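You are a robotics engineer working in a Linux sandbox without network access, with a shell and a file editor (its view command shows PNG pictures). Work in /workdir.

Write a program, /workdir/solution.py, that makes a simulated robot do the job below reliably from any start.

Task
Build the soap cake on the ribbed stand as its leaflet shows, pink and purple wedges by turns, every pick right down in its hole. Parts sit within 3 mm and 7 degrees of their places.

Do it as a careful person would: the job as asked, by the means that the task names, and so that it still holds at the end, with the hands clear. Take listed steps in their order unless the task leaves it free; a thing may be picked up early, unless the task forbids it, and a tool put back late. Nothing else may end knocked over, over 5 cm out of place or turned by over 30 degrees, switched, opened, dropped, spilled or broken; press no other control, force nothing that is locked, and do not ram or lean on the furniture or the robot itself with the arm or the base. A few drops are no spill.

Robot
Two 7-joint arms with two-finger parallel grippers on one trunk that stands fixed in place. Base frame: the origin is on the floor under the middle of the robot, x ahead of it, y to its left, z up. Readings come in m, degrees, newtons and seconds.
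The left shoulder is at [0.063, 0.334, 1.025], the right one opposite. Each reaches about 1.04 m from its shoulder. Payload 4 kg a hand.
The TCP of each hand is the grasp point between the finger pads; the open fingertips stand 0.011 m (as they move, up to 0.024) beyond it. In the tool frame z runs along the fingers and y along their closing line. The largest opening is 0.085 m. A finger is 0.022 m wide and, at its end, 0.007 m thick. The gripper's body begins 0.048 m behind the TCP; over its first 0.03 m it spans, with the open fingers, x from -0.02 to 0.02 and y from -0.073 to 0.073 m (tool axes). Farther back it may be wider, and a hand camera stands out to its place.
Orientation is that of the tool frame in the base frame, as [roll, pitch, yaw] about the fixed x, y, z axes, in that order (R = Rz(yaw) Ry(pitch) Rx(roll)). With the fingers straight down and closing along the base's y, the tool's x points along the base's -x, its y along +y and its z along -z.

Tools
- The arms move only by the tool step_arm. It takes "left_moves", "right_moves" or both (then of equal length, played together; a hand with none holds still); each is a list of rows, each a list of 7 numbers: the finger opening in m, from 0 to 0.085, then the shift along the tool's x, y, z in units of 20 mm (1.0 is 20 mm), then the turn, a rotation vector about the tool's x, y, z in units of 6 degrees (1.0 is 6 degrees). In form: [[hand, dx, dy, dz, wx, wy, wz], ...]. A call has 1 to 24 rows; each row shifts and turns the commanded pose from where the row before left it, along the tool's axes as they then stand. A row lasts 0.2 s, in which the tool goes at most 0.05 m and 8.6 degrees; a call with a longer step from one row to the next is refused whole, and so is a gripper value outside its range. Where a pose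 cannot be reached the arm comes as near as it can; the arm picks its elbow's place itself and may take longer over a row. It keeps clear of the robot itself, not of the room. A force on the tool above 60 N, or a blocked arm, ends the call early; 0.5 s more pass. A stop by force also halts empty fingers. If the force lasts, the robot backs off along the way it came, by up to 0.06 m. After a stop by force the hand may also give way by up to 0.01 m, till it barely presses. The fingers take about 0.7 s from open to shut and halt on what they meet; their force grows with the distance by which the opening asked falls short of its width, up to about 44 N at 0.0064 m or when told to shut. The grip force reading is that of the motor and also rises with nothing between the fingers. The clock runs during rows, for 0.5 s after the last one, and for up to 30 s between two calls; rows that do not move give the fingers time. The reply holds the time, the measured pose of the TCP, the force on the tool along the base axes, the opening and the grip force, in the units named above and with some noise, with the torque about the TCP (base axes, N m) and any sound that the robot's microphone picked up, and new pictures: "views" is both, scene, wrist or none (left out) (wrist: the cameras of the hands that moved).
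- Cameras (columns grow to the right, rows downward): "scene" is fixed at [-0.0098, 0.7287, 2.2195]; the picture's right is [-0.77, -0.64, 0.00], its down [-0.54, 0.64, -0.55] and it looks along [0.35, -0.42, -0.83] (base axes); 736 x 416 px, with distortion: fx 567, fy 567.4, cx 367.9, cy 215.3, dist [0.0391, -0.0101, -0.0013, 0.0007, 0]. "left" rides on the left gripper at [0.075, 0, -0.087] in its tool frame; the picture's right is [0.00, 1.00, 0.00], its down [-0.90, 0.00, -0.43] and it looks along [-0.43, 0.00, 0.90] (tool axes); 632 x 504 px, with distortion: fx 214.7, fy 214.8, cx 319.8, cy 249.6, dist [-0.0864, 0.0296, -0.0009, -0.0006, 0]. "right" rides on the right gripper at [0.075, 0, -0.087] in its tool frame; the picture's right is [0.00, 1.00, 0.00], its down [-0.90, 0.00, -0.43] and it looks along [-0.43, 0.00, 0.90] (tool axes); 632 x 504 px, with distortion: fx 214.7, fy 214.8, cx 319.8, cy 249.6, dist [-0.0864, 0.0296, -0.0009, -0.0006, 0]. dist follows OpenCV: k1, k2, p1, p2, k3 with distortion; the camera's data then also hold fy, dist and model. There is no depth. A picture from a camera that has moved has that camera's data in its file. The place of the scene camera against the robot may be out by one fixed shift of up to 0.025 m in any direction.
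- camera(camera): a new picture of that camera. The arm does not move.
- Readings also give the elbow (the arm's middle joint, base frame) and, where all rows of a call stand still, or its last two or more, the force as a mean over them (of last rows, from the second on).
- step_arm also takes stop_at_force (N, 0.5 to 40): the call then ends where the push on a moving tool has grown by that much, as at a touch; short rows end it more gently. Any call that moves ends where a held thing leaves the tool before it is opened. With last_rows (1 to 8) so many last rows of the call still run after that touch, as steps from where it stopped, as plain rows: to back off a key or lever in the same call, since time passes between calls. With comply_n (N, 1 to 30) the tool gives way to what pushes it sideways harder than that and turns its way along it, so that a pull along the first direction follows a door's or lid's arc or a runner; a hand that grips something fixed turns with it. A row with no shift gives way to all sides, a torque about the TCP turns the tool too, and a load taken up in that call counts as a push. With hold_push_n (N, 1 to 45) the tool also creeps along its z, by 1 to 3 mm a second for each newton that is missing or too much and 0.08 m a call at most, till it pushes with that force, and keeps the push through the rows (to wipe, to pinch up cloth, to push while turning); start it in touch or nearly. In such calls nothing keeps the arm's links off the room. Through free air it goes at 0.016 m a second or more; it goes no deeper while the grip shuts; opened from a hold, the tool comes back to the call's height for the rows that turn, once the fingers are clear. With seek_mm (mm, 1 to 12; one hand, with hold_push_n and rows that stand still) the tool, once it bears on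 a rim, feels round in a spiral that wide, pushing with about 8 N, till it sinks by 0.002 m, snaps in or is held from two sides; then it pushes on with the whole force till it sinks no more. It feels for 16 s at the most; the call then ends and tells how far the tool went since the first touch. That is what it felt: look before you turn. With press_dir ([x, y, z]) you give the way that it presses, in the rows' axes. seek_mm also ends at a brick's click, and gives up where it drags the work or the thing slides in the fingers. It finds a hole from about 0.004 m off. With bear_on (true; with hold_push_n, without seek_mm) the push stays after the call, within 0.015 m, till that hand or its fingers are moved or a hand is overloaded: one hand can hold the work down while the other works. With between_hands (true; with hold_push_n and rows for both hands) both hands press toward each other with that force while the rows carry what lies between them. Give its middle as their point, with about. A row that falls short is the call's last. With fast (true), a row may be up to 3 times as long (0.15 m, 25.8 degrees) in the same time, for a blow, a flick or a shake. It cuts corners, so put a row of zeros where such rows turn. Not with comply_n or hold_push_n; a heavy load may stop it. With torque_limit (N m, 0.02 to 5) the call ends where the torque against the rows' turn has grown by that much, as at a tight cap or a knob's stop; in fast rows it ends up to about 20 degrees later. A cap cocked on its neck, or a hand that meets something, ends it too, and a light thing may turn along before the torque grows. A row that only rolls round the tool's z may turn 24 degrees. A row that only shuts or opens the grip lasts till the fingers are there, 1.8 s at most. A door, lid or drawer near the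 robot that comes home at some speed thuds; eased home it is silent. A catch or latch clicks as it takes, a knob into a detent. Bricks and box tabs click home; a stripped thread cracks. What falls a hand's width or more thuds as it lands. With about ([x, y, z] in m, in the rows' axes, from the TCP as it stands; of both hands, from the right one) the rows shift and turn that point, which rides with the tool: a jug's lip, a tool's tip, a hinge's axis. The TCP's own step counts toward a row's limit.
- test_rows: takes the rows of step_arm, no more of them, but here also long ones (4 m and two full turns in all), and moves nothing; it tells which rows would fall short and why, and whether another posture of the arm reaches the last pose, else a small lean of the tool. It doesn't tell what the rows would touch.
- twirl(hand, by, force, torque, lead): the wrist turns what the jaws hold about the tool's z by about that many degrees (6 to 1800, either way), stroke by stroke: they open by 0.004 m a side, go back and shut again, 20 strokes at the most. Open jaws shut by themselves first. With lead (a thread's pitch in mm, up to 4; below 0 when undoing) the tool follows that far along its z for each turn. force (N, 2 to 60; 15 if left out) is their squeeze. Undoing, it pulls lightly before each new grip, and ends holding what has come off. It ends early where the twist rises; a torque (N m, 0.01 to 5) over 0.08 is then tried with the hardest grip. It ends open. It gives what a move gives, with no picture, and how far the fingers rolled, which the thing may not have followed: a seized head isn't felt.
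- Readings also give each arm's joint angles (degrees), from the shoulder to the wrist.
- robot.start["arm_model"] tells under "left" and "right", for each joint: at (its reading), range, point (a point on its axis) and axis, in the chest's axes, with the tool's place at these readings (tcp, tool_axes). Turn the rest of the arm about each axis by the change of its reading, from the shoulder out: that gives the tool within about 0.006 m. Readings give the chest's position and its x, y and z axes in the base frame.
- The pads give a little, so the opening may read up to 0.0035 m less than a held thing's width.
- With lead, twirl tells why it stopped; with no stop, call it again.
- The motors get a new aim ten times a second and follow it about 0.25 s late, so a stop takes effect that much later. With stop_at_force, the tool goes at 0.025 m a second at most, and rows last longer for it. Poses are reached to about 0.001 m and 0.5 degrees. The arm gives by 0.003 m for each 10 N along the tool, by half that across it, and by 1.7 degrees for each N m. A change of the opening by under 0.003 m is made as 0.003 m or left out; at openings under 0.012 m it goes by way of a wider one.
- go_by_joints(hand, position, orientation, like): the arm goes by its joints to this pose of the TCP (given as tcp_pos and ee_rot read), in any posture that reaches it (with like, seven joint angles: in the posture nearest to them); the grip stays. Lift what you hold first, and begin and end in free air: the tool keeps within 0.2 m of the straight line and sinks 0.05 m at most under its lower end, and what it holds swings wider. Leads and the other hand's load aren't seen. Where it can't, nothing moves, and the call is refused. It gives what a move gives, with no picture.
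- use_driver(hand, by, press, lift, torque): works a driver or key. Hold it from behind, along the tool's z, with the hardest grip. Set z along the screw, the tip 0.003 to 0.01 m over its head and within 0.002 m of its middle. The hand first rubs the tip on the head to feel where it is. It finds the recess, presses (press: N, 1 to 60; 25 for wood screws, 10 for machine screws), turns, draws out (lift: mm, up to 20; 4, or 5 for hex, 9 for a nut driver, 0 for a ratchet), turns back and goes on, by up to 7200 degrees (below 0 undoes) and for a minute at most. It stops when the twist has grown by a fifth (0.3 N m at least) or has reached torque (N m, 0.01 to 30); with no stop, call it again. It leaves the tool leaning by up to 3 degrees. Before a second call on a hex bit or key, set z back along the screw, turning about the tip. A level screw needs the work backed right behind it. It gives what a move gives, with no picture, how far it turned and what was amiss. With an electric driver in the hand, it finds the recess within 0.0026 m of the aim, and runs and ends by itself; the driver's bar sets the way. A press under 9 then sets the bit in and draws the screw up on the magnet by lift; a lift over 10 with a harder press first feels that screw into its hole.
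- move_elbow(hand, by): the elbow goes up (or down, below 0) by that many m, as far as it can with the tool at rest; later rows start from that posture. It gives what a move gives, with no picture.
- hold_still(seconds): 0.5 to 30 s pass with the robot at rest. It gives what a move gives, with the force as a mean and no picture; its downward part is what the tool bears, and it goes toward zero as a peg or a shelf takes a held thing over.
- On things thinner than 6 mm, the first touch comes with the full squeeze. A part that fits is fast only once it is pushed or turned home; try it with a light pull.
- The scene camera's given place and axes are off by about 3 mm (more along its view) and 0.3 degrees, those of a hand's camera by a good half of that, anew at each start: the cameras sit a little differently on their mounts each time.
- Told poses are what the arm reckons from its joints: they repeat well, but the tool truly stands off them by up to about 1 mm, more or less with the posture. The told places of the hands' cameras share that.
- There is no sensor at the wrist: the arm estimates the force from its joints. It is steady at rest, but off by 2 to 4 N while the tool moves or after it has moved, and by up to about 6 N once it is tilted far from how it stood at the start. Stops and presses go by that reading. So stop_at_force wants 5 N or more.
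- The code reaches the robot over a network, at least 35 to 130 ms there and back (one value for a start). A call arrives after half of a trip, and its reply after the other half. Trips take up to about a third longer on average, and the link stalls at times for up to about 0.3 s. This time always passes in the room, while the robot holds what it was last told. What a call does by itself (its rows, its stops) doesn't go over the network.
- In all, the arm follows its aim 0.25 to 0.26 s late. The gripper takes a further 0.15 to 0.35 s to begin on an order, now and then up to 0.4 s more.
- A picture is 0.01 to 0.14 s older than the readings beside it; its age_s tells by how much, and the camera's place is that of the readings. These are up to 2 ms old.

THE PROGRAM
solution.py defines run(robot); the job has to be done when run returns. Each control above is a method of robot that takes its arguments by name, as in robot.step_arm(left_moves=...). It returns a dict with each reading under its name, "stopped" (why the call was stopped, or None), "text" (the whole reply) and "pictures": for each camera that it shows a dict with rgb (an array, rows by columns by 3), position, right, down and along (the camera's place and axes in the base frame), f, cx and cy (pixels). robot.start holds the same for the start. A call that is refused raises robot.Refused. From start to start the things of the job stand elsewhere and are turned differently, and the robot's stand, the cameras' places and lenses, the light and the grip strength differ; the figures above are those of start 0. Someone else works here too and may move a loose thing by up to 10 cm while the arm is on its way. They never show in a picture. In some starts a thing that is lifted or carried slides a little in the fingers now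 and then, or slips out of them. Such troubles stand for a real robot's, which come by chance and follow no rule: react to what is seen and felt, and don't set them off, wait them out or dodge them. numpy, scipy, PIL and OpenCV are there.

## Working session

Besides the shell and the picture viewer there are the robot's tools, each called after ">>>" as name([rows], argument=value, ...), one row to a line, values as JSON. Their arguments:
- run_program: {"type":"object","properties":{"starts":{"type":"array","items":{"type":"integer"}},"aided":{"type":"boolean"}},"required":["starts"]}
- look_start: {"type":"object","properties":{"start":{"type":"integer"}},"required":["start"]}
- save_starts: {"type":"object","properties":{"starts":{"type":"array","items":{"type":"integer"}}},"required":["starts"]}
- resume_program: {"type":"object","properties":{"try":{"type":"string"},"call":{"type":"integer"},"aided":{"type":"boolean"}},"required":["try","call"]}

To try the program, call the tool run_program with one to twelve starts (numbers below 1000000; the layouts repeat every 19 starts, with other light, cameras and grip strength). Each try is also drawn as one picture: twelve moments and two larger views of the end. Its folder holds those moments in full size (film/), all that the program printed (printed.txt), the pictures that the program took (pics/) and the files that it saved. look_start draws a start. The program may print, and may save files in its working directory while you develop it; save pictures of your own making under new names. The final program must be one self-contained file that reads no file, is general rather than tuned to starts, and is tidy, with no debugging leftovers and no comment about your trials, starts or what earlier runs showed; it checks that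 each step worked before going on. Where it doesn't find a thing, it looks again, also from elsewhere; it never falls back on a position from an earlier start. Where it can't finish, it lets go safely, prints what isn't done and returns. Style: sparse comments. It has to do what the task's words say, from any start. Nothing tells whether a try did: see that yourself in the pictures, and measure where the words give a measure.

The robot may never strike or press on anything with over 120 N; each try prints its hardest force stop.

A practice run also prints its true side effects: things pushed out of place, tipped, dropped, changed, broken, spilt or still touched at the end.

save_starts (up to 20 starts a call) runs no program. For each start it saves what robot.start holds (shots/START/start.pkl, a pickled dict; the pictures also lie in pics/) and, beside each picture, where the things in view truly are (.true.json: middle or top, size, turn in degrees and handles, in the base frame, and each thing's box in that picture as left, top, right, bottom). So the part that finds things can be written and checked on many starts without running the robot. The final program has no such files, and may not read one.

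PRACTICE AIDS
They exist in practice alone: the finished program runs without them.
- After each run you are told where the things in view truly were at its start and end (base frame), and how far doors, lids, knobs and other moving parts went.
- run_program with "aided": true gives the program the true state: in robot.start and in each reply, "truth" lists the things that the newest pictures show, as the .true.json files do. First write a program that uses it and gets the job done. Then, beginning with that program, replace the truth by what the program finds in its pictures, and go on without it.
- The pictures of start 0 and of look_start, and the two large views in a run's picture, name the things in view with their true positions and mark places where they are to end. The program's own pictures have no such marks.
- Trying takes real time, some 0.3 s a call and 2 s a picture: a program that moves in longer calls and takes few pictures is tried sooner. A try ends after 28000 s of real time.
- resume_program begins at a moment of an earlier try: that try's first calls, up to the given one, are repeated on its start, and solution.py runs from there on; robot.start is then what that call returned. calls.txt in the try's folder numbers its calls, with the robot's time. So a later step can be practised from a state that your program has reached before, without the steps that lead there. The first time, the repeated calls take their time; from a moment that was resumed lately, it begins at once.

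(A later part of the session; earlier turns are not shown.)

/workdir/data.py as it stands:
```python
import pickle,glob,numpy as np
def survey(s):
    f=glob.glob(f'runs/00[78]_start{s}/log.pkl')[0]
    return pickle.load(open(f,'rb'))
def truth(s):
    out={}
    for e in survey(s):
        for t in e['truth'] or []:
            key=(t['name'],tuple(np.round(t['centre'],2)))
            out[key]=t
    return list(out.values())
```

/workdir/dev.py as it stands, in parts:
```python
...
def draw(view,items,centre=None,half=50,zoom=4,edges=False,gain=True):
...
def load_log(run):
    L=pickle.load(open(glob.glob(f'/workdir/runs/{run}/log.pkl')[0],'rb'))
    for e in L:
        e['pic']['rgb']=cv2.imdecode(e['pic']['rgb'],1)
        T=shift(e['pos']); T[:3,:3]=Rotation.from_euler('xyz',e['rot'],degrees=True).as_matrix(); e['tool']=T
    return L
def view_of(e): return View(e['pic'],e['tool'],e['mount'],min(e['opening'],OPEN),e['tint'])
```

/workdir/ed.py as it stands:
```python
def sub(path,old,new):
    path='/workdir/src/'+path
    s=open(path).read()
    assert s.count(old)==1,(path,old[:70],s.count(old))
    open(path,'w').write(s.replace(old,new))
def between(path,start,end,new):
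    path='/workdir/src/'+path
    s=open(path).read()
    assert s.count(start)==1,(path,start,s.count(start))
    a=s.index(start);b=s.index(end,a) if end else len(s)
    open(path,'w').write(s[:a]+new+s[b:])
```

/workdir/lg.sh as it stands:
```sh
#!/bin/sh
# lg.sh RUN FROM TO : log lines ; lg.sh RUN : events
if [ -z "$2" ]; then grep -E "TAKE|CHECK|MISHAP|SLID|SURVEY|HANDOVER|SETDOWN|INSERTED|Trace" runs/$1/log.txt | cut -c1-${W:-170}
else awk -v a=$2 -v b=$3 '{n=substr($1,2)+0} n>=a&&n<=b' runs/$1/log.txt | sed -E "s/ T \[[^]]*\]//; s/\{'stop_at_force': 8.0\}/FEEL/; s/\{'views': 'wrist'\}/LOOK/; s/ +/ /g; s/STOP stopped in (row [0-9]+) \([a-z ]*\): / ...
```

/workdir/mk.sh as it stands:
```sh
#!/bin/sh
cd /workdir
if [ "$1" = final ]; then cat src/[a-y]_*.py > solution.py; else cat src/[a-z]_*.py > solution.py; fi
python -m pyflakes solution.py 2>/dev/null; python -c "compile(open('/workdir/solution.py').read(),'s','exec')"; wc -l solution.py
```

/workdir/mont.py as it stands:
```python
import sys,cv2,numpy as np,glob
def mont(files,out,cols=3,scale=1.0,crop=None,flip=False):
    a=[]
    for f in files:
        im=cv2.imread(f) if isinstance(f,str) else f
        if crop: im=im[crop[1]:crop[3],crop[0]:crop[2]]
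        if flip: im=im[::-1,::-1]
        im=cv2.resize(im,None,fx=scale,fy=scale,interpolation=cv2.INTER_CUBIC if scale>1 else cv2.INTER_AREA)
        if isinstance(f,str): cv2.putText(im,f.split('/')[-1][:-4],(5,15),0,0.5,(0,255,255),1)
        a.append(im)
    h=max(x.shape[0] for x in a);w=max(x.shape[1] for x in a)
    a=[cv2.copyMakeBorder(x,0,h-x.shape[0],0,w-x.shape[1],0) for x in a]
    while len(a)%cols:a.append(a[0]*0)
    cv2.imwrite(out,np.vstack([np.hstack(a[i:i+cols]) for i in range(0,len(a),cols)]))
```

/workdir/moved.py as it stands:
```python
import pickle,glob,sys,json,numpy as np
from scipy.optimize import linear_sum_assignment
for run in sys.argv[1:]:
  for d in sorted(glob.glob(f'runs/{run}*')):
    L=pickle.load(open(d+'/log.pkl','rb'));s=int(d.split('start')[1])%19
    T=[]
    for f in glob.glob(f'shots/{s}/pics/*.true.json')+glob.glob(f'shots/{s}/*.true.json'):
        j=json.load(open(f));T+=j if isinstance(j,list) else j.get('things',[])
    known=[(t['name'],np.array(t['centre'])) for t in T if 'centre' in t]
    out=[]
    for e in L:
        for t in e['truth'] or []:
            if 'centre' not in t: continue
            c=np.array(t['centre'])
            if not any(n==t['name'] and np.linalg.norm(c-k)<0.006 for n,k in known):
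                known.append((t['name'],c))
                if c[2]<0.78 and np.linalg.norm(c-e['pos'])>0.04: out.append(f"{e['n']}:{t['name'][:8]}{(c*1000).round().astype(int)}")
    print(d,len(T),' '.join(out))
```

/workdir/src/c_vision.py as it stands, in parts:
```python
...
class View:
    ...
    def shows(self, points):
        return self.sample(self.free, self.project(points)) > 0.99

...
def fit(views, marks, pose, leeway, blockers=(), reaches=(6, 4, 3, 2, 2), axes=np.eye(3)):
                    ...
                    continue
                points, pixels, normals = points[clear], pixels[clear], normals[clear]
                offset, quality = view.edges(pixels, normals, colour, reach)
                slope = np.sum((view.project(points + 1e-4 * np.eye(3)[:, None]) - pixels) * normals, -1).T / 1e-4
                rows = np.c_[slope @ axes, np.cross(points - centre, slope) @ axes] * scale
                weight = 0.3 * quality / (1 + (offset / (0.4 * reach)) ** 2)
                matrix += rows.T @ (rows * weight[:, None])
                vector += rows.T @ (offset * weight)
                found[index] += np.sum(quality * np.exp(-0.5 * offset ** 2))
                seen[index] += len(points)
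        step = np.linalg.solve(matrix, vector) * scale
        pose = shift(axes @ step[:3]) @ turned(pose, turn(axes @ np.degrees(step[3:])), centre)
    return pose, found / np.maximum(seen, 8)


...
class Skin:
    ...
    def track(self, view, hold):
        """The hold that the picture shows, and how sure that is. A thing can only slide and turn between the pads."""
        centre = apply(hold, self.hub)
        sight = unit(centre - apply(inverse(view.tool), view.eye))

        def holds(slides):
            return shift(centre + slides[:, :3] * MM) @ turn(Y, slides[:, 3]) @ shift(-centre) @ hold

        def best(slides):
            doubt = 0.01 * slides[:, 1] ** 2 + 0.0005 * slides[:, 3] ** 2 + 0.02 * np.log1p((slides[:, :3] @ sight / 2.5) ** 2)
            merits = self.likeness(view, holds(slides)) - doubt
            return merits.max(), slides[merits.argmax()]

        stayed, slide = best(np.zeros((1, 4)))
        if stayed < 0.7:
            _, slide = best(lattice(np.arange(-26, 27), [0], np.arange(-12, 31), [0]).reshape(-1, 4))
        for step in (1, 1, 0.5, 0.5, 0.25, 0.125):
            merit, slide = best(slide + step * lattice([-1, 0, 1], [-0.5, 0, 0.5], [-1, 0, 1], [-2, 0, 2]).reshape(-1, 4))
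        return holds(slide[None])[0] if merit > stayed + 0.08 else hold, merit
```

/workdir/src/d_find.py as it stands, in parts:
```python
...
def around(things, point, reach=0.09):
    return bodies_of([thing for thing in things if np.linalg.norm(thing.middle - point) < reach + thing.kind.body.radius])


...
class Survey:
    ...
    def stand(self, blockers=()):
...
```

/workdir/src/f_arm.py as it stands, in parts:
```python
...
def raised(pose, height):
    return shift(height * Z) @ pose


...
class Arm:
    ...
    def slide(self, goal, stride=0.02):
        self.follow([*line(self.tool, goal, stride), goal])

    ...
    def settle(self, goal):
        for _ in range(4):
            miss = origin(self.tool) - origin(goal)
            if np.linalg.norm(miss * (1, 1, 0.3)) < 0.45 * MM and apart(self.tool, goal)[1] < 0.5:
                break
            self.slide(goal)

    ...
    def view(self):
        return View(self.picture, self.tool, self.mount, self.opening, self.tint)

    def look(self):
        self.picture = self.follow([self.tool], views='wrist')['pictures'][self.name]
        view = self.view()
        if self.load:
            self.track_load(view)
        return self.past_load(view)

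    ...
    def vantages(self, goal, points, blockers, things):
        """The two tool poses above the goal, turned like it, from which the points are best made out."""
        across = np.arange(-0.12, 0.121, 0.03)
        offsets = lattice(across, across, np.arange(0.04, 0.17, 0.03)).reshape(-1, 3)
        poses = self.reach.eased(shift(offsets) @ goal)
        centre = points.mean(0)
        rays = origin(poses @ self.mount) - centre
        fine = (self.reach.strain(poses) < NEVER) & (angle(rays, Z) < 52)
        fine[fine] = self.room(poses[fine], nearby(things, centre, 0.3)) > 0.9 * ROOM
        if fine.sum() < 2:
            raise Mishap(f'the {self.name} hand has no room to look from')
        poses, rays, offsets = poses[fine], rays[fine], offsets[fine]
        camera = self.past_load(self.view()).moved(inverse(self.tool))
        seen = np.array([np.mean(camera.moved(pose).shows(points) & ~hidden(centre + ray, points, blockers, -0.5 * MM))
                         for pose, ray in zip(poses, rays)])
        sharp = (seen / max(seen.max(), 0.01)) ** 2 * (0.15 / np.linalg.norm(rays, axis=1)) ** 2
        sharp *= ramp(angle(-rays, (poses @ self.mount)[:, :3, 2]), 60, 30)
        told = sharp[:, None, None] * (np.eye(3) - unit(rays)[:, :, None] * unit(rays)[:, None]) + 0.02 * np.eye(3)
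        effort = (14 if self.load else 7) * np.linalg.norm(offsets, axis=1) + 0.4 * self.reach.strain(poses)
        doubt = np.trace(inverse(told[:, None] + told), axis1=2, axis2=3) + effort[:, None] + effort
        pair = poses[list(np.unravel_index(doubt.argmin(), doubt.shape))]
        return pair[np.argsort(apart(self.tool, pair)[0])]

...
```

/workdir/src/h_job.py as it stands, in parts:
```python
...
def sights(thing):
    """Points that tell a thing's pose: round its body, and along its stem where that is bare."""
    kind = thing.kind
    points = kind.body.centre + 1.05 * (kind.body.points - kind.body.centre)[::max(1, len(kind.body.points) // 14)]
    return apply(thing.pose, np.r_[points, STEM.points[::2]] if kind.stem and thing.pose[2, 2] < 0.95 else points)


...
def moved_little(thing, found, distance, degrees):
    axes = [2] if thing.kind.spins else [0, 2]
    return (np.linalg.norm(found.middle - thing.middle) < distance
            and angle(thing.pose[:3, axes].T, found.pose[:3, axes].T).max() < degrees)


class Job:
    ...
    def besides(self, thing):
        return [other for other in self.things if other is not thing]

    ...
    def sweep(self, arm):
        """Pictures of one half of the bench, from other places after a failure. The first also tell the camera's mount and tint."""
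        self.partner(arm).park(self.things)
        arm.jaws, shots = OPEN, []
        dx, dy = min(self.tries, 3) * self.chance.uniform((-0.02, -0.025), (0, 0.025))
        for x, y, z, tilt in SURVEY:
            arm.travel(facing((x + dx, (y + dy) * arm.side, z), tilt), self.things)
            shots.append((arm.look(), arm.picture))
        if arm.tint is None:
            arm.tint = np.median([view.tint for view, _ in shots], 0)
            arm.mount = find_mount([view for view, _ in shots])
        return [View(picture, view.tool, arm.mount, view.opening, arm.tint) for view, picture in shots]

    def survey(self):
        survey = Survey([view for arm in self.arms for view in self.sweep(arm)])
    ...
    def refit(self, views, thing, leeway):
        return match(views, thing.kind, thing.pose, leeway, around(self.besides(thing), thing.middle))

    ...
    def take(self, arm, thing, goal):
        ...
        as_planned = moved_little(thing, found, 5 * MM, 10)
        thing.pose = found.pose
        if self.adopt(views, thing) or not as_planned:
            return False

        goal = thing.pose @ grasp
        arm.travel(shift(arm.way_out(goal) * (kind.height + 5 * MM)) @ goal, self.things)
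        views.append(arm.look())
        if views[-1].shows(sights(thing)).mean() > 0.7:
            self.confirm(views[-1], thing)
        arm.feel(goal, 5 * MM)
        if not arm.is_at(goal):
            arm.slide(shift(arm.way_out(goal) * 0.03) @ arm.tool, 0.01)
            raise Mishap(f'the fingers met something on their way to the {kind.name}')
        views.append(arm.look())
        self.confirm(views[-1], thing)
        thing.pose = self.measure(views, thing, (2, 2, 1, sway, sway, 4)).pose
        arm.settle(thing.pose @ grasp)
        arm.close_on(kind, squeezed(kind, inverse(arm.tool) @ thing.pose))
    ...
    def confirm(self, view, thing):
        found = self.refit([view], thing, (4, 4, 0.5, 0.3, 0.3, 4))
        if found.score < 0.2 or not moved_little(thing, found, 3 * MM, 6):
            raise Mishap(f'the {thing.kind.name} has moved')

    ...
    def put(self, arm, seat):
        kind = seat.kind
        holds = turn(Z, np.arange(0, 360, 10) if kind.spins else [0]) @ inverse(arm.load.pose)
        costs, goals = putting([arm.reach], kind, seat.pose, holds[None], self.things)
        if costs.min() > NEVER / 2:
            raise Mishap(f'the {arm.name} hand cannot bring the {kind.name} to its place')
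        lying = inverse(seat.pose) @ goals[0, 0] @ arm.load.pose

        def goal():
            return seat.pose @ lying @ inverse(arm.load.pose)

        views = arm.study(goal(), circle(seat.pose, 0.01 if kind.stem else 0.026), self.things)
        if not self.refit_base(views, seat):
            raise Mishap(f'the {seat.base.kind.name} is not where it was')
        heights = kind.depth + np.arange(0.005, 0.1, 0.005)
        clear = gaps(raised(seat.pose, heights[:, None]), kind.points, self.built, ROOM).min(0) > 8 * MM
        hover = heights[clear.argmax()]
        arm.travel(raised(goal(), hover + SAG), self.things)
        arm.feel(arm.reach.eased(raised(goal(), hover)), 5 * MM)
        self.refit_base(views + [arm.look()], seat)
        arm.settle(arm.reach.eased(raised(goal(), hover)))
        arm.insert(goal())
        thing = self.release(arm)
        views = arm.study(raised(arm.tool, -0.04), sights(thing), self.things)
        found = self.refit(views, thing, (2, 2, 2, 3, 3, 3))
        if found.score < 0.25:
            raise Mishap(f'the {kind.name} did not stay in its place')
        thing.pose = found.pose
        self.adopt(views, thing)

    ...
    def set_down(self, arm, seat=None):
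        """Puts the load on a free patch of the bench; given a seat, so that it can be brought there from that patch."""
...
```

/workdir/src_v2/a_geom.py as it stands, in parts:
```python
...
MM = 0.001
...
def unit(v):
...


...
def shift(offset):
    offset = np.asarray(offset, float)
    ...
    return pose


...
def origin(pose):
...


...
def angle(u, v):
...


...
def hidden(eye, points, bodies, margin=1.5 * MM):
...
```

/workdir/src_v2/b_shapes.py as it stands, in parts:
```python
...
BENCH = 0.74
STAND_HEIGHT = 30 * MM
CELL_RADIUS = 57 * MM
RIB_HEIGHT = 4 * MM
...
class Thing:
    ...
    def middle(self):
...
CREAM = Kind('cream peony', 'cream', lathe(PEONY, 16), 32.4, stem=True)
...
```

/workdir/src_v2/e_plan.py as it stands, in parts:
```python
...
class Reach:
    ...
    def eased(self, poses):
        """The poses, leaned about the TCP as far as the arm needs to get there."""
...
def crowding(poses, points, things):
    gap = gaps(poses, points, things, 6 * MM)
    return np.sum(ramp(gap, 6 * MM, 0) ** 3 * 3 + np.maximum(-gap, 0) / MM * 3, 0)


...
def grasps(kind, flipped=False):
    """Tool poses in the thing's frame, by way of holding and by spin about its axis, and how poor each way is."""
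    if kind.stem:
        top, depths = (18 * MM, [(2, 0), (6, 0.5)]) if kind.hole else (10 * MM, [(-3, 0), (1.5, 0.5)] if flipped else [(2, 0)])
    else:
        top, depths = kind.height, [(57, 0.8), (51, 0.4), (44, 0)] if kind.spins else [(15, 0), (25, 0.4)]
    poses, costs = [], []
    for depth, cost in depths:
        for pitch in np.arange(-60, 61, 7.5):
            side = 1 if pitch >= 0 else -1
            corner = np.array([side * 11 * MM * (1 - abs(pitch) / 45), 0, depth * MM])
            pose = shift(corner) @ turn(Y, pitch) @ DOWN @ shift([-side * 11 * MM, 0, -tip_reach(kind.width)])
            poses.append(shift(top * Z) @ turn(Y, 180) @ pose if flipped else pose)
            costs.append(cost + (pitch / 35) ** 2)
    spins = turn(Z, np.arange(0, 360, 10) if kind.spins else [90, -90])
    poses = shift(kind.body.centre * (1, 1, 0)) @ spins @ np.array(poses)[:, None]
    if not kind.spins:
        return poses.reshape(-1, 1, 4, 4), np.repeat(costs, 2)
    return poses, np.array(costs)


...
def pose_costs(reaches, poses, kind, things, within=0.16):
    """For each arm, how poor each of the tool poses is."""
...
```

```bash
cd /workdir && W=150 ./lg.sh 012_start2 466 479 | grep -E "TAKE|refit|feel|MISH"; echo; W=150 ./lg.sh 012_start3 496 501 | grep -E "TAKE|refit|feel|MISH";  grep -E "found cream" runs/012_start3/log.txt | tail -4| cut -c1-120; echo; W=125 ./lg.sh 012_start3 231 262 | grep -v -E "rows [0-9]+ at"
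```

```text
[466] feel off [ 0.18 -0.47 5.73] 0.41
[473] refit red peony 2 0.65 moved [ 0.4 -0.66 -0.03] at [700.79 -46.88 817.71] err [ 0.79 -0.88 -0.29] tilt 0.2/0
[473] refit purple wedge 2 0.55 moved [ 0.68 -0.46 -0.27] at [702.04 -48.01 792.23] err [ 0.04 -1.01 0.23] tilt 0.0/0 dyaw -0.6
[473] TAKE red peony right at [ 836.97 -212.25 754.94] err [ 0.97 0.75 -0.06] tilt 0.0/0 hand tilt 22
[477] refit red peony 2 0.78 moved [-0.46 -0.2 -0.66] at [ 836.51 -212.45 754.27] err [ 0.51 0.55 -0.73] tilt 0.0/0
[479] refit red peony 1 0.00 moved [0. 0. 0.] at [ 836.51 -212.45 754.94] err [-5.49 47.55 2.94] tilt 0.0/39
[479] MISHAP the red peony has moved

[497] refit cream peony 2 0.66 moved [-0.14 0.49 0.39] at [688.33 74.12 818.51] err [0.33 0.12 0.51] tilt 0.1/0
[497] refit pink wedge 2 0.49 moved [-0.1 -0.23 -0.39] at [688.48 71.49 792.11] err [ 0.48 -0.51 0.11] tilt 0.0/0 dyaw 0.3
[497] TAKE cream peony left at [514.79 458.86 755.91] err [-0.21 -0.14 -1.09] tilt 90.0/90 hand tilt 45
[501] refit cream peony 2 0.35 moved [ 0.24 -0.2 0.55] at [515.15 458.61 756.41] err [ 0.15 -0.39 -0.59] tilt 89.5/90
[501] MISHAP the cream peony is not where it was
[875]  found cream peony 1.00 at [749.13  13.61 818.  ] err [ 0.13 -1.39 -0.  ] tilt 0.0/0
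[875]  found cream peony 1.00 at [689.06  73.26 818.  ] err [ 1.06 -0.74  0.  ] tilt 0.0/0
[875]  found cream peony 1.00 at [634.99  14.08 818.  ] err [ 0.99 -0.92  0.  ] tilt 0.0/0
[875]  found cream peony 1.00 at [690.77 -41.4  818.  ] err [ 0.77 -0.4  -0.  ] tilt 0.0/0

[231] 445s l rows 1 LOOK at [637.7 55.2 908.8] w 50.1 F [-1.5, -1.4, -0.9] q [ 20 47 -10 62 5 64 18] 
[231] load 0.91 at [638.67 54.29 892.71] err [-4.33 4.29 2.71] tilt 0.3/0 dyaw 0.4 SLID [5.88 0.06 3.38] [-0. 0. 0.] now at [
[233] 449s l rows 1 LOOK at [757.5 145.3 847.8] w 50.1 F [-0.5, -0.9, -1.5] q [11 64 -9 36 5 74 30] 
[233] load 0.76 at [762.75 139.95 829.1 ] err [-3.25 3.95 2.1 ] tilt 0.0/3 dyaw 1.9 SLID [ 4.75 -0. 3.37] [-0. -1.75 0. ] now
[233] base True seat [730.68 55.22 770. ] yaw 45.1
[235] 454s l rows 6 FEEL at [719.7 63.1 868.4] w 50.1 F [-1.3, -1.6, -0.8] q [17 60 -9 43 4 70 22] 
[235] feel off [-0.19 -0.13 0.86] 0.51
[236] 454s l rows 1 LOOK at [719.7 63.2 868. ] w 50.1 F [-1.6, -2.1, -0.9] q [17 60 -9 43 4 69 22] 
[236] load 0.76 at [729.03 53.72 846.96] err [ 0.03 -0.28 -1.04] tilt 0.4/1 dyaw 1.4 
[236] base True seat [730.6 55.21 770. ] yaw 45.1
[238] 458s l rows 13 FEEL at [720.1 62.7 838. ] w 50.1 F [0.4, -0.4, 0.1] q [17 61 -9 46 5 65 22] STOP row 9 the force on the
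[238] feel off [ 0.29 -0.52 16.46] 0.36
[240] 460s l rows 2 FEEL at [719.6 64.5 841.4] w 50.1 F [-1.5, -0.3, -1.7] q [17 61 -9 45 5 66 22] 
[240] feel off [0.71 0.36 0.4 ] 0.37
[243] 464s l rows 24 FEEL at [719.7 63.8 837.4] w 50.1 F [-3.2, -2.5, 0.8] q [17 61 -9 46 4 65 23] STOP row 8 the force on th
[243] feel off [ 0.81 -0.34 29.86] 0.57
[245] 466s l rows 2 FEEL at [720.7 62.2 840. ] w 50.1 F [-2.3, -1.4, -0.8] q [17 61 -9 45 5 66 22] 
[245] feel off [-0.03 -0.1 -0.4 ] 0.16
[246] 468s l rows 23 FEEL at [721.4 61.5 837.5] w 50.1 F [-1.3, -2.6, 0.0] q [17 61 -9 45 5 66 22] STOP row 6 the force on th
[246] feel off [ 0.67 -0.8 29.96] 0.25
[248] 470s l rows 2 FEEL at [719.2 62.5 840.8] w 50.1 F [-2.5, -1.6, -1.3] q [17 61 -9 46 5 66 22] 
[248] feel off [0.31 0.2 0.3 ] 0.12
[249] 472s l rows 24 FEEL at [719.2 62.2 837.5] w 50.1 F [-1.4, -1.7, 0.3] q [17 61 -9 46 5 65 22] STOP row 9 the force on th
[249] feel off [ 0.31 -0.1 29.96] 0.22
[251] 474s l rows 2 FEEL at [720. 64.1 839.9] w 50.1 F [-2.1, -1.4, -2.7] q [17 61 -9 46 5 66 22] 
[251] feel off [-0.73 -0.04 -0.6 ] 0.12
[256] 480s l rows 24 FEEL at [720.9 64.3 837.5] w 50.1 F [-1.2, -1.1, 0.7] q [ 17 61 -10 47 4 64 23] STOP row 9 the force on 
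[256] feel off [ 0.17 0.16 29.96] 0.79
[258] 482s l rows 2 FEEL at [718.2 65.6 840.3] w 50.1 F [-1.1, 0.2, -3.9] q [17 60 -9 46 5 66 22] 
[258] feel off [ 0.23 0.55 -0.2 ] 0.21
[261] 486s l rows 24 FEEL at [718.7 64.7 837.5] w 50.1 F [0.0, -1.2, 0.1] q [17 60 -9 47 5 64 22] STOP row 7 the force on the
[261] feel off [ 0.73 -0.35 29.96] 0.26
```

```bash
cd /workdir && export OMP_NUM_THREADS=1 OPENBLAS_NUM_THREADS=1; python moved.py 012 | cut -c1-400; python - <<'EOF'
from dev import *
L=load_log('012_start3');last=None
for e in L:
    for t in e['truth'] or []:
        if t['name'].startswith('cream') and t['centre'][0]<0.56 and t['centre'][1]>0.35 and e['n']<330:
            print(e['n'],e['tag'],np.round(np.array(e['pos'])*1000).astype(int),t['centre'],t['tilt'],end=' | ')
ims=[]
for e in L:
    if e['n'] in(499,501):
        v=view_of(e);g=min([p for k,p in e['things'] if k==CREAM.name],key=lambda p:np.linalg.norm(origin(p)-(.515,.459,.755)))
        ims.append(draw(v,[(CREAM.marks,g)],origin(g),50,4,True))
cv2.imwrite('v/a.png',np.hstack(ims))
EOF
```

```text
runs/012_start1 48 141:cream so[638  44 755] 399:cream so[633  39 755]
runs/012_start13 48 
runs/012_start17 48 
runs/012_start2 48 479:red soap[ 842 -260  752]
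runs/012_start3 48 32:cream so[515 459 757] 303:purple s[557 105 763] 586:red soap[ 549 -286  752]
runs/012_start5 48 
4 survey [530 480 930] [0.498, 0.41, 0.755] 0 | 6 survey [530 280 930] [0.498, 0.41, 0.755] 0 | 8 survey [529  90 929] [0.498, 0.41, 0.755] 0 | 10 survey [720  90 900] [0.498, 0.41, 0.755] 0 | 12 survey [720 279 900] [0.498, 0.41, 0.755] 0 | 14 survey [720 480 900] [0.498, 0.41, 0.755] 0 | 18 survey [ 531 -480  930] [0.498, 0.41, 0.755] 0 | 20 survey [ 530 -280  930] [0.498, 0.41, 0.755] 0 | 22 survey [531 -90 930] [0.498, 0.41, 0.755] 0 | 24 survey [720 -91 902] [0.498, 0.41, 0.755] 0 | 26 survey [ 720 -279  899] [0.498, 0.41, 0.755] 0 | 28 survey [ 720 -480  899] [0.498, 0.41, 0.755] 0 | 32 take [468 354 816] [0.515, 0.459, 0.757] 90 | 34 take [616 383 816] [0.515, 0.459, 0.757] 90 | 36 take [557 324 826] [0.515, 0.459, 0.757] 90 | 38 take [557 324 776] [0.515, 0.459, 0.757] 90 | 40 take [557 323 776] [0.515, 0.459, 0.757] 90 | 43 put [575 104 877] [0.515, 0.459, 0.757] 90 | 45 put [726  16 876] [0.515, 0.459, 0.757] 90 | 48 put [636  15 820] [0.515, 0.459, 0.757] 90 | 55 put [695  75 846] [0.515, 0.459, 0.757] 90 | 57 put [546  76 846] [0.515, 0.459, 0.757] 90 | 60 take [612 113 816] [0.515, 0.459, 0.757] 90 | 62 take [461 141 816] [0.515, 0.459, 0.757] 90 | 64 take [552 172 826] [0.515, 0.459, 0.757] 90 | 66 take [551 170 776] [0.515, 0.459, 0.757] 90 | 70 take [551 172 776] [0.515, 0.459, 0.757] 90 | 73 put [661 160 847] [0.515, 0.459, 0.757] 90 | 75 put [660 -50 876] [0.515, 0.459, 0.757] 90 | 78 put [685  71 825] [0.515, 0.459, 0.757] 90 | 85 put [625  10 880] [0.515, 0.459, 0.757] 90 | 87 put [655 159 850] [0.515, 0.459, 0.757] 90 | 91 take [590 -26 878] [0.515, 0.459, 0.757] 90 | 93 take [561 154 817] [0.515, 0.459, 0.757] 90 | 95 take [529  94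 827] [0.515, 0.459, 0.757] 90 | 97 take [529  94 778] [0.515, 0.459, 0.757] 90 | 99 take [530  94 778] [0.515, 0.459, 0.757] 90 | 102 put [658  49 908] [0.515, 0.459, 0.757] 90 | 104 put [ 629 -129  849] [0.515, 0.459, 0.757] 90 | 107 put [690 -41 822] [0.515, 0.459, 0.757] 90 | 115 put [ 659 -129  848] [0.515, 0.459, 0.757] 90 | 117 put [658  50 879] [0.515, 0.459, 0.757] 90 | 121 take [516 192 819] [0.515, 0.459, 0.757] 90 | 123 take [638 222 819] [0.515, 0.459, 0.757] 90 | 125 take [546 251 828] [0.515, 0.459, 0.757] 90 | 127 take [547 251 779] [0.515, 0.459, 0.757] 90 | 129 take [547 251 779] [0.515, 0.459, 0.757] 90 | 132 put [655  20 909] [0.515, 0.459, 0.757] 90 | 134 put [806 -40 848] [0.515, 0.459, 0.757] 90 | 137 put [745  19 823] [0.515, 0.459, 0.757] 90 | 147 put [686 -11 879] [0.515, 0.459, 0.757] 90 | 149 put [806 -41 850] [0.515, 0.459, 0.757] 90 | 152 take [ 642 -112  817] [0.515, 0.459, 0.757] 90 | 154 take [ 461 -112  817] [0.515, 0.459, 0.757] 90 | 156 take [ 552 -142  826] [0.515, 0.459, 0.757] 90 | 158 take [ 552 -142  777] [0.515, 0.459, 0.757] 90 | 161 take [ 551 -142  776] [0.515, 0.459, 0.757] 90 | 164 put [561 143 847] [0.515, 0.459, 0.757] 90 | 166 put [711 142 847] [0.515, 0.459, 0.757] 90 | 169 put [652  54 860] [0.515, 0.459, 0.757] 90 | 176 put [711  23 876] [0.515, 0.459, 0.757] 90 | 178 put [621 144 846] [0.515, 0.459, 0.757] 90 | 183 take [ 492 -371  816] [0.515, 0.459, 0.757] 90 | 185 take [ 490 -222  816] [0.515, 0.459, 0.757] 90 | 187 take [ 551 -311  826] [0.515, 0.459, 0.757] 90 | 189 take [ 550 -311  776] [0.515, 0.459, 0.757] 90 | 191 take [ 551 -311  776] [0.515, 0.459, 0.757] 90 | 195 put [ 622 -114  846] [0.515, 0.459, 0.757] 90 | 197 put [742 -24 906] [0.515, 0.459, 0.757] 90 | 200 put [651 -24 861] [0.515, 0.459, 0.757] 90 |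 210 put [711   6 876] [0.515, 0.459, 0.757] 90 | 212 put [ 622 -115  846] [0.515, 0.459, 0.757] 90 | 217 take [637  -6 877] [0.515, 0.459, 0.757] 90 | 219 take [457 -35 819] [0.515, 0.459, 0.757] 90 | 221 take [547 -66 827] [0.515, 0.459, 0.757] 90 | 223 take [548 -65 777] [0.515, 0.459, 0.757] 90 | 228 take [547 -66 778] [0.515, 0.459, 0.757] 90 | 231 put [638  55 909] [0.515, 0.459, 0.757] 90 | 233 put [758 145 848] [0.515, 0.459, 0.757] 90 | 236 put [720  63 868] [0.515, 0.459, 0.757] 90 | 303 survey [520 477 930] [0.515, 0.459, 0.757] 90 | 305 survey [519 277 930] [0.515, 0.459, 0.757] 90 | 307 survey [520  87 930] [0.515, 0.459, 0.757] 90 | 309 survey [709  87 900] [0.515, 0.459, 0.757] 90 | 311 survey [710 277 901] [0.515, 0.459, 0.757] 90 | 313 survey [710 478 901] [0.515, 0.459, 0.757] 90 | 317 survey [ 519 -467  930] [0.515, 0.459, 0.757] 90 | 319 survey [ 518 -268  930] [0.515, 0.459, 0.757] 90 | 321 survey [519 -78 930] [0.515, 0.459, 0.757] 90 | 323 survey [709 -79 901] [0.515, 0.459, 0.757] 90 | 325 survey [ 709 -268  899] [0.515, 0.459, 0.757] 90 | 327 survey [ 708 -468  900] [0.515, 0.459, 0.757] 90 | 
```

View /workdir/v/a.png

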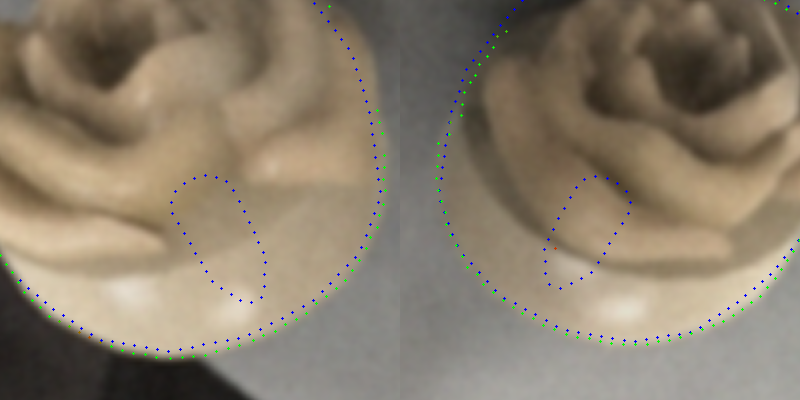

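```bash
cd /workdir && export OMP_NUM_THREADS=1 OPENBLAS_NUM_THREADS=1; python - <<'EOF'
from ed import *
V='c_vision.py'
sub(V,"                found[index] += np.sum(quality * np.exp(-0.5 * offset ** 2))\n",
"                tolerance = max(1, 0.6 * MM * view.focus[0] / np.linalg.norm(centre - view.eye))\n                found[index] += np.sum(quality * np.exp(-0.5 * (offset / tolerance) ** 2))\n")
sub(V,"if merit > stayed + 0.08 else hold, merit","if merit - stayed > max(0.07, 0.3 * (1 - stayed)) else hold, merit")
P='e_plan.py'
sub(P,"np.maximum(-gap, 0) / MM * 3, 0)","np.maximum(-gap, 0) / MM * 8, 0)")
sub(P,'''    poses, costs = [], []
    for depth, cost in depths:
        for pitch in np.arange(-60, 61, 7.5):
            side = 1 if pitch >= 0 else -1
            corner = np.array([side * 11 * MM * (1 - abs(pitch) / 45), 0, depth * MM])
''','''    ways = [(pitch, 0) for pitch in np.arange(-60, 61, 7.5)] + [(pitch, 9) for pitch in (-25, -12, 12, 25) if kind.stem]
    poses, costs = [], []
    for depth, cost in depths:
        for pitch, off_centre in ways:
            side = 1 if pitch >= 0 else -1
            corner = np.array([side * (11 * (1 - abs(pitch) / 45) + off_centre), 0, depth]) * MM
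''')
sub(P,"costs.append(cost + (pitch / 35) ** 2)","costs.append(cost + (pitch / 35) ** 2 + off_centre / 3)")
A='f_arm.py'
sub(A,"(0.15 / np.linalg.norm(rays, axis=1)) ** 2","(0.15 / np.maximum(np.linalg.norm(rays, axis=1), 0.13)) ** 2")
sub(A,"(angle(rays, Z) < 52)","(angle(rays, Z) < 52) & (np.linalg.norm(rays, axis=1) > 0.09)")
J='h_job.py'
sub(J,'''        if views[-1].shows(sights(thing)).mean() > 0.7:
            self.confirm(views[-1], thing)
''','''        self.confirm(views[-1], thing)
''')
sub(J,'''        found = self.refit([view], thing, (4, 4, 0.5, 0.3, 0.3, 4))
        if found.score < 0.2 or not moved_little(thing, found, 3 * MM, 6):
''','''        points, blockers = sights(thing), around(self.besides(thing), thing.middle)
        if np.mean(view.shows(points) & ~hidden(view.eye, points, blockers, -2 * MM)) < 0.5:
            return
        found = self.refit([view], thing, (4, 4, 0.5, 0.3, 0.3, 4))
        if found.score < 0.2 or not moved_little(thing, found, 3 * MM, 6):
''')
sub(J,'''        arm.look()
        arm.slide(arm.reach.eased(raised(arm.tool, 0.02)), 5 * MM)
''','''        arm.look()
        outward = (thing.middle - self.stand.thing.middle) * (1, 1, 0)
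        under_rim = STAND_RADIUS + kind.body.radius - np.linalg.norm(outward)
        if under_rim > 0 and thing.middle[2] < BENCH + STAND_HEIGHT and kind.stem:
            arm.slide(shift(unit(outward) * (under_rim + 3 * MM) + MM * Z) @ arm.tool, 3 * MM)
        arm.slide(arm.reach.eased(raised(arm.tool, 0.02)), 5 * MM)
''')
sub(J,'''        arm.settle(arm.reach.eased(raised(goal(), hover)))
''','''        if pose_costs([arm.reach], goal()[None, None], kind, self.things).min() > costs.min() + 8:
            self.set_down(arm, seat)  # it has slid too far in the fingers
            return
        arm.settle(arm.reach.eased(raised(goal(), hover)))
''')
B='b_shapes.py'
sub(B,"STAND_HEIGHT = 30 * MM\n","STAND_HEIGHT, STAND_RADIUS = 30 * MM, 88 * MM\n")
EOF
python t11.py; cat t8.py
```

```text
False [[99 99 99 99 99 99 99 99 99 99 99 99 99 99 99 99 99 99 99 99 99]
 [99 99 99 99 99 99 99 99 99 99 99 99 99 99 99 99 99 99 99 99 99]]
True [[99 93 93 69 67 62 55 48 91 48 55 62 67 69 93 97 99  5  4  4  5 99 74 80 70 67 62 55 48 73 48 55 62 67 70 80 74 99  5  4  4  5]
 [83 84 86 69 67 62 55 48 91 48 55 62 67 69 86 87 99  5  4  4  5 65 64 79 70 67 62 55 48 73 48 55 62 67 70 79 64 99  6  4  4  6]]
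(np.float64(5.833091677338217), np.int64(0)) 11.986742745647122 3.4204931259155273
[0.0094 0.003  0.01   0.01   0.01  ]
from dev import *
from multiprocessing import Pool
F=pickle.load(open('v/found.pkl','rb'))
class R: start=pickle.load(open('shots/0/start.pkl','rb'))
def one(s):
    cv2.setNumThreads(1)
    known=[Thing(KINDS[n],p,sc) for n,p,sc in F[s]]
    J=Job(R);J.stand.thing=known[0];J.loose=[t for t in known if t.kind in COUNTS]
    J.others=[t for t in known if t.kind is BOARD]+Survey(views_of(s)).clutter(known)
    out=[f'{s}:'];t0=time.time()
    def take(arm,thing,goal):
        c=pose_costs([arm.reach],goal[None,None],thing.kind,J.besides(thing)).min()
        out.append(f'{arm.name[0].upper()}{angle(goal[:3,2],-Z):.0f}:{c:.0f}');arm.load=Thing(thing.kind,inverse(goal)@thing.pose);J.loose.remove(thing);return True
    def put(arm,seat):
        holds=turn(Z,np.arange(0,360,10) if seat.kind.spins else [0])@inverse(arm.load.pose)
        c,g=putting([arm.reach],seat.kind,seat.pose,holds[None],J.things);out[-1]+=f'>{c.min():.0f}';seat.thing=Thing(seat.kind,seat.pose);arm.load=None
    def over(giver,given,taken):
        t=J.partner(giver);out.append(f'[over {origin(given).round(2)} z {given[:3,2].round(1)} {taken[:3,2].round(1)} strain {giver.reach.strain(given):.1f} {t.reach.strain(taken):.1f}]')
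        t.load=Thing(giver.load.kind,inverse(taken)@given@giver.load.pose);giver.load=None;return t
    J.take,J.put,J.hand_over=take,put,over
    for a in J.arms:
        a.travel=lambda g,t,a=a:None
        a.feel=lambda g,st,a=a:setattr(a,'tool',raised(g,6*MM)) or out.append(f'[down {origin(g).round(2)}]')
        a.let_go=lambda k,a=a:setattr(a,'load',None)
    for step in J.steps:
        out.append('|')
        for _ in range(8):
            seats=[x for x in step if not x.thing]
            if not seats: break
            try: J.fill(seats)
            except Mishap as m: out.append(str(m));return ' '.join(out)
    return ' '.join(out)+f' {time.time()-t0:.0f}s'
if __name__=='__main__':
    with Pool(2) as p:
        for r in p.map(one,[int(a) for a in sys.argv[1:]] or range(19),1): print(r)
```

```bash
cd /workdir && export OMP_NUM_THREADS=1 OPENBLAS_NUM_THREADS=1; time python t8.py | cut -c1-420; ./mk.sh
```

```text
0: | L0:0>0 L0:0>0 L8:0>0 L22:0>0 | L0:0>1 R0:0>1 L0:0>1 R15:0>3 | L7:0>1 L23:0>1 L7:1>1 L7:1>1 | L15:0>1 R26:0>1 R22:0>1 R13:0>1 | L8:0>0 | L7:0>0 | R30:0>1 8s
1: | R0:0>0 R0:0>0 L7:0>0 R23:0>0 | R0:0>1 R0:0>1 R0:0>2 L7:0>2 | L6:1 [over [0.6  0.11 0.93] z [-0.1 -1.  -0. ] [-0.2  0.9 -0.4] strain 0.1 0.0]>1 L7:0>1 L22:0>1 L30:0>1 | R7:0>1 R15:0>1 R18:0>1 R7:1>1 | R7:0>0 | L15:0>0 | R15:0>1 11s
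2: | R0:0>0 R7:0>0 R23:0>0 R30:0>4 | R0:0>1 R0:0>1 R7:0>3 R15:0>6 | L23:0>1 R15:1>1 R30:1>1 L7:0 [over [ 0.6  -0.19  0.93] z [-0.3 -0.9 -0.4] [ 0.2  1.  -0. ] strain 0.0 0.1]>1 | R7:0>1 R23:0>1 R7:1>1 R12:0>1 | R8:0>0 | R23:0>0 | R7:1>1 9s
3: | L0:0>0 L0:0>0 R7:0>0 L30:0>0 | L0:0>1 R0:0>1 L7:0>2 R8:0>2 | L8:0>1 L26:0>1 L23:0>1 L7:1>1 | R15:0>1 R48:0>1 L30:0>1 R8:1>1 | L7:0>0 | L15:0>0 | R7:1>1 8s
4: | R8:0>0 R8:0>0 R15:0>0 R30:0>4 | R0:0>1 R0:0>1 R15:1>3 R15:0>6 | L23:0>1 L22:0>1 R22:1>1 L14:8>1 | R15:0>1 R7:1>1 R30:0>1 R8:1>1 | R8:0>0 | L30:0>0 | R8:0>1 11s
5: | L0:0>0 L0:0>0 R8:0>0 L30:0>0 | R0:0>1 L0:0>1 L8:0>2 R8:0>2 | L15:0>1 L23:0>1 L8:1>1 L7:1>1 | R7:0>1 R8:0>1 R15:0>1 L30:0>1 | L7:0>0 | L7:0>0 | R7:1>1 8s
6: | L0:0>0 L0:0>0 R8:0>0 L30:0>0 | R0:0>1 L0:0>1 L8:0>2 R8:0>2 | L8:0>1 L15:0>1 L15:0>1 L23:0>1 | R7:0>1 R15:0>1 R22:0>1 L15:1>1 | L8:0>0 | L7:0>0 | R7:1>1 8s
7: | L0:0>0 L0:0>0 R7:0>0 L30:0>0 | L0:0>1 R0:0>1 L7:0>2 R8:0>2 | L7:0>1 L23:0>1 L3:0>1 L4:0>1 | R26:0>1 R48:0>1 R8:0>1 L30:0>1 | L7:0>0 | L7:0>0 | R22:0>1 9s
8: | R0:0>0 R0:0>0 L7:0>0 R22:0>0 | R0:0>1 R0:0>1 R8:0>2 L8:0>2 | L8:0>1 L15:0>1 L22:0>1 L7:1>1 | R8:0>1 R30:0>1 R7:1>1 R7:1>1 | R8:0>0 | L15:0>0 | R22:1>1 9s
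9: | R0:0>0 R0:0>0 L7:0>0 R22:0>0 | R0:0>1 R0:0>1 R0:0>2 L7:0>2 | L8:0>1 L15:0>1 L22:0>1 L7:1>1 | R15:0>1 R15:0>1 R26:0>1 L15:1>1 | R8:0>0 | L13:0>0 | R7:1>1 9s
10: | L0:0>0 L0:0>0 L7:0>0 L23:0>0 | R0:0>1 L0:0>1 L0:0>1 R15:0>3 | L8:0>1 L8:0>1 L15:0>1 L7:1>1 | R8:0>1 R15:0>1 R22:0>1 L7:1>1 | L7:0>0 | L8:0>0 | R15:1>1 10s
11: | L0:0>0 L0:0>0 L15:0>0 L22:10>0 | L0:0>1 L0:0>1 L0:1>1 L0:0>2 | L8:0>1 L7:0>1 L8:1>1 L13:0>1 | R15:0>1 R22:0>1 R23:0>1 L7:1>1 | L0:0>0 | L8:0>0 | L7:1>1 9s
12: | R0:0>0 R8:0>0 L7:0>0 R23:0>0 | R0:0>1 R0:0>1 R0:0>1 R8:0>3 | L15:0>1 L15:0>1 L18:0>1 R15:1>1 | R7:0>1 R15:0>1 R7:1>1 R7:1>1 | R0:0>0 | L15:0>0 | R8:0>1 9s
13: | L0:0>0 L0:0>0 R7:0>0 L30:0>0 | R0:0>1 L0:0>1 L7:0>2 R8:0>2 | L7:0>1 L23:0>1 L7:0>1 L4:0>1 | R8:0>1 R26:0>1 L26:0>1 R7:1>1 | L7:0>0 | L6:0>0 | R7:0>1 10s
14: | L0:0>0 L0:0>0 L0:0>0 L15:0>0 | L0:0>1 L0:0>1 L0:0>1 L0:0>2 | L8:0>1 L15:0>1 L7:1>1 L4:0>1 | L15:0>1 R15:0>1 L22:0>1 L15:1>1 | L0:0>0 | L8:0>0 | L15:0>1 9s
15: | L0:0>0 L0:0>0 R8:0>0 L30:0>0 | R0:0>1 L0:0>1 L7:0>2 R7:0>2 | L15:0>1 L30:0>1 L7:1>1 L7:1>1 | R8:0>1 R23:0>1 R7:1>1 R4:0>1 | L7:0>0 | L7:0>0 | R7:1>1 10s
16: | L0:0>0 L0:0>0 L7:0>0 L23:0>0 | L0:0>1 R0:0>1 L0:0>1 R15:0>3 | L8:0>1 L7:0>1 L7:1>1 L3:0>1 | R26:0>1 R15:1>1 L15:1>1 R14:0>1 | L7:0>0 | L7:0>0 | R23:0>1 9s
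17: | L0:0>0 L7:0>0 L15:0>0 L22:0>4 | L0:0>1 L0:0>1 L8:0>2 R23:0>8 | L15:0>1 L19:0>1 L18:0>1 L30:0>1 | R18:0>1 R30:0>1 L7:1>1 L15:1>1 | L8:0>0 | L8:1>0 | R30:0>1 7s
18: | L0:0>0 L0:0>0 L8:0>0 L23:0>0 | L0:0>1 R0:0>1 L0:0>1 R15:0>3 | L8:0>1 L15:0>1 L15:0>1 L7:1>1 | R8:0>1 L26:0>1 R22:0>1 R23:0>1 | L8:0>0 | L7:0>0 | R18:0>1 8s
1572 solution.py
real	1m38.895s
user	3m4.615s
sys	0m2.752s
```

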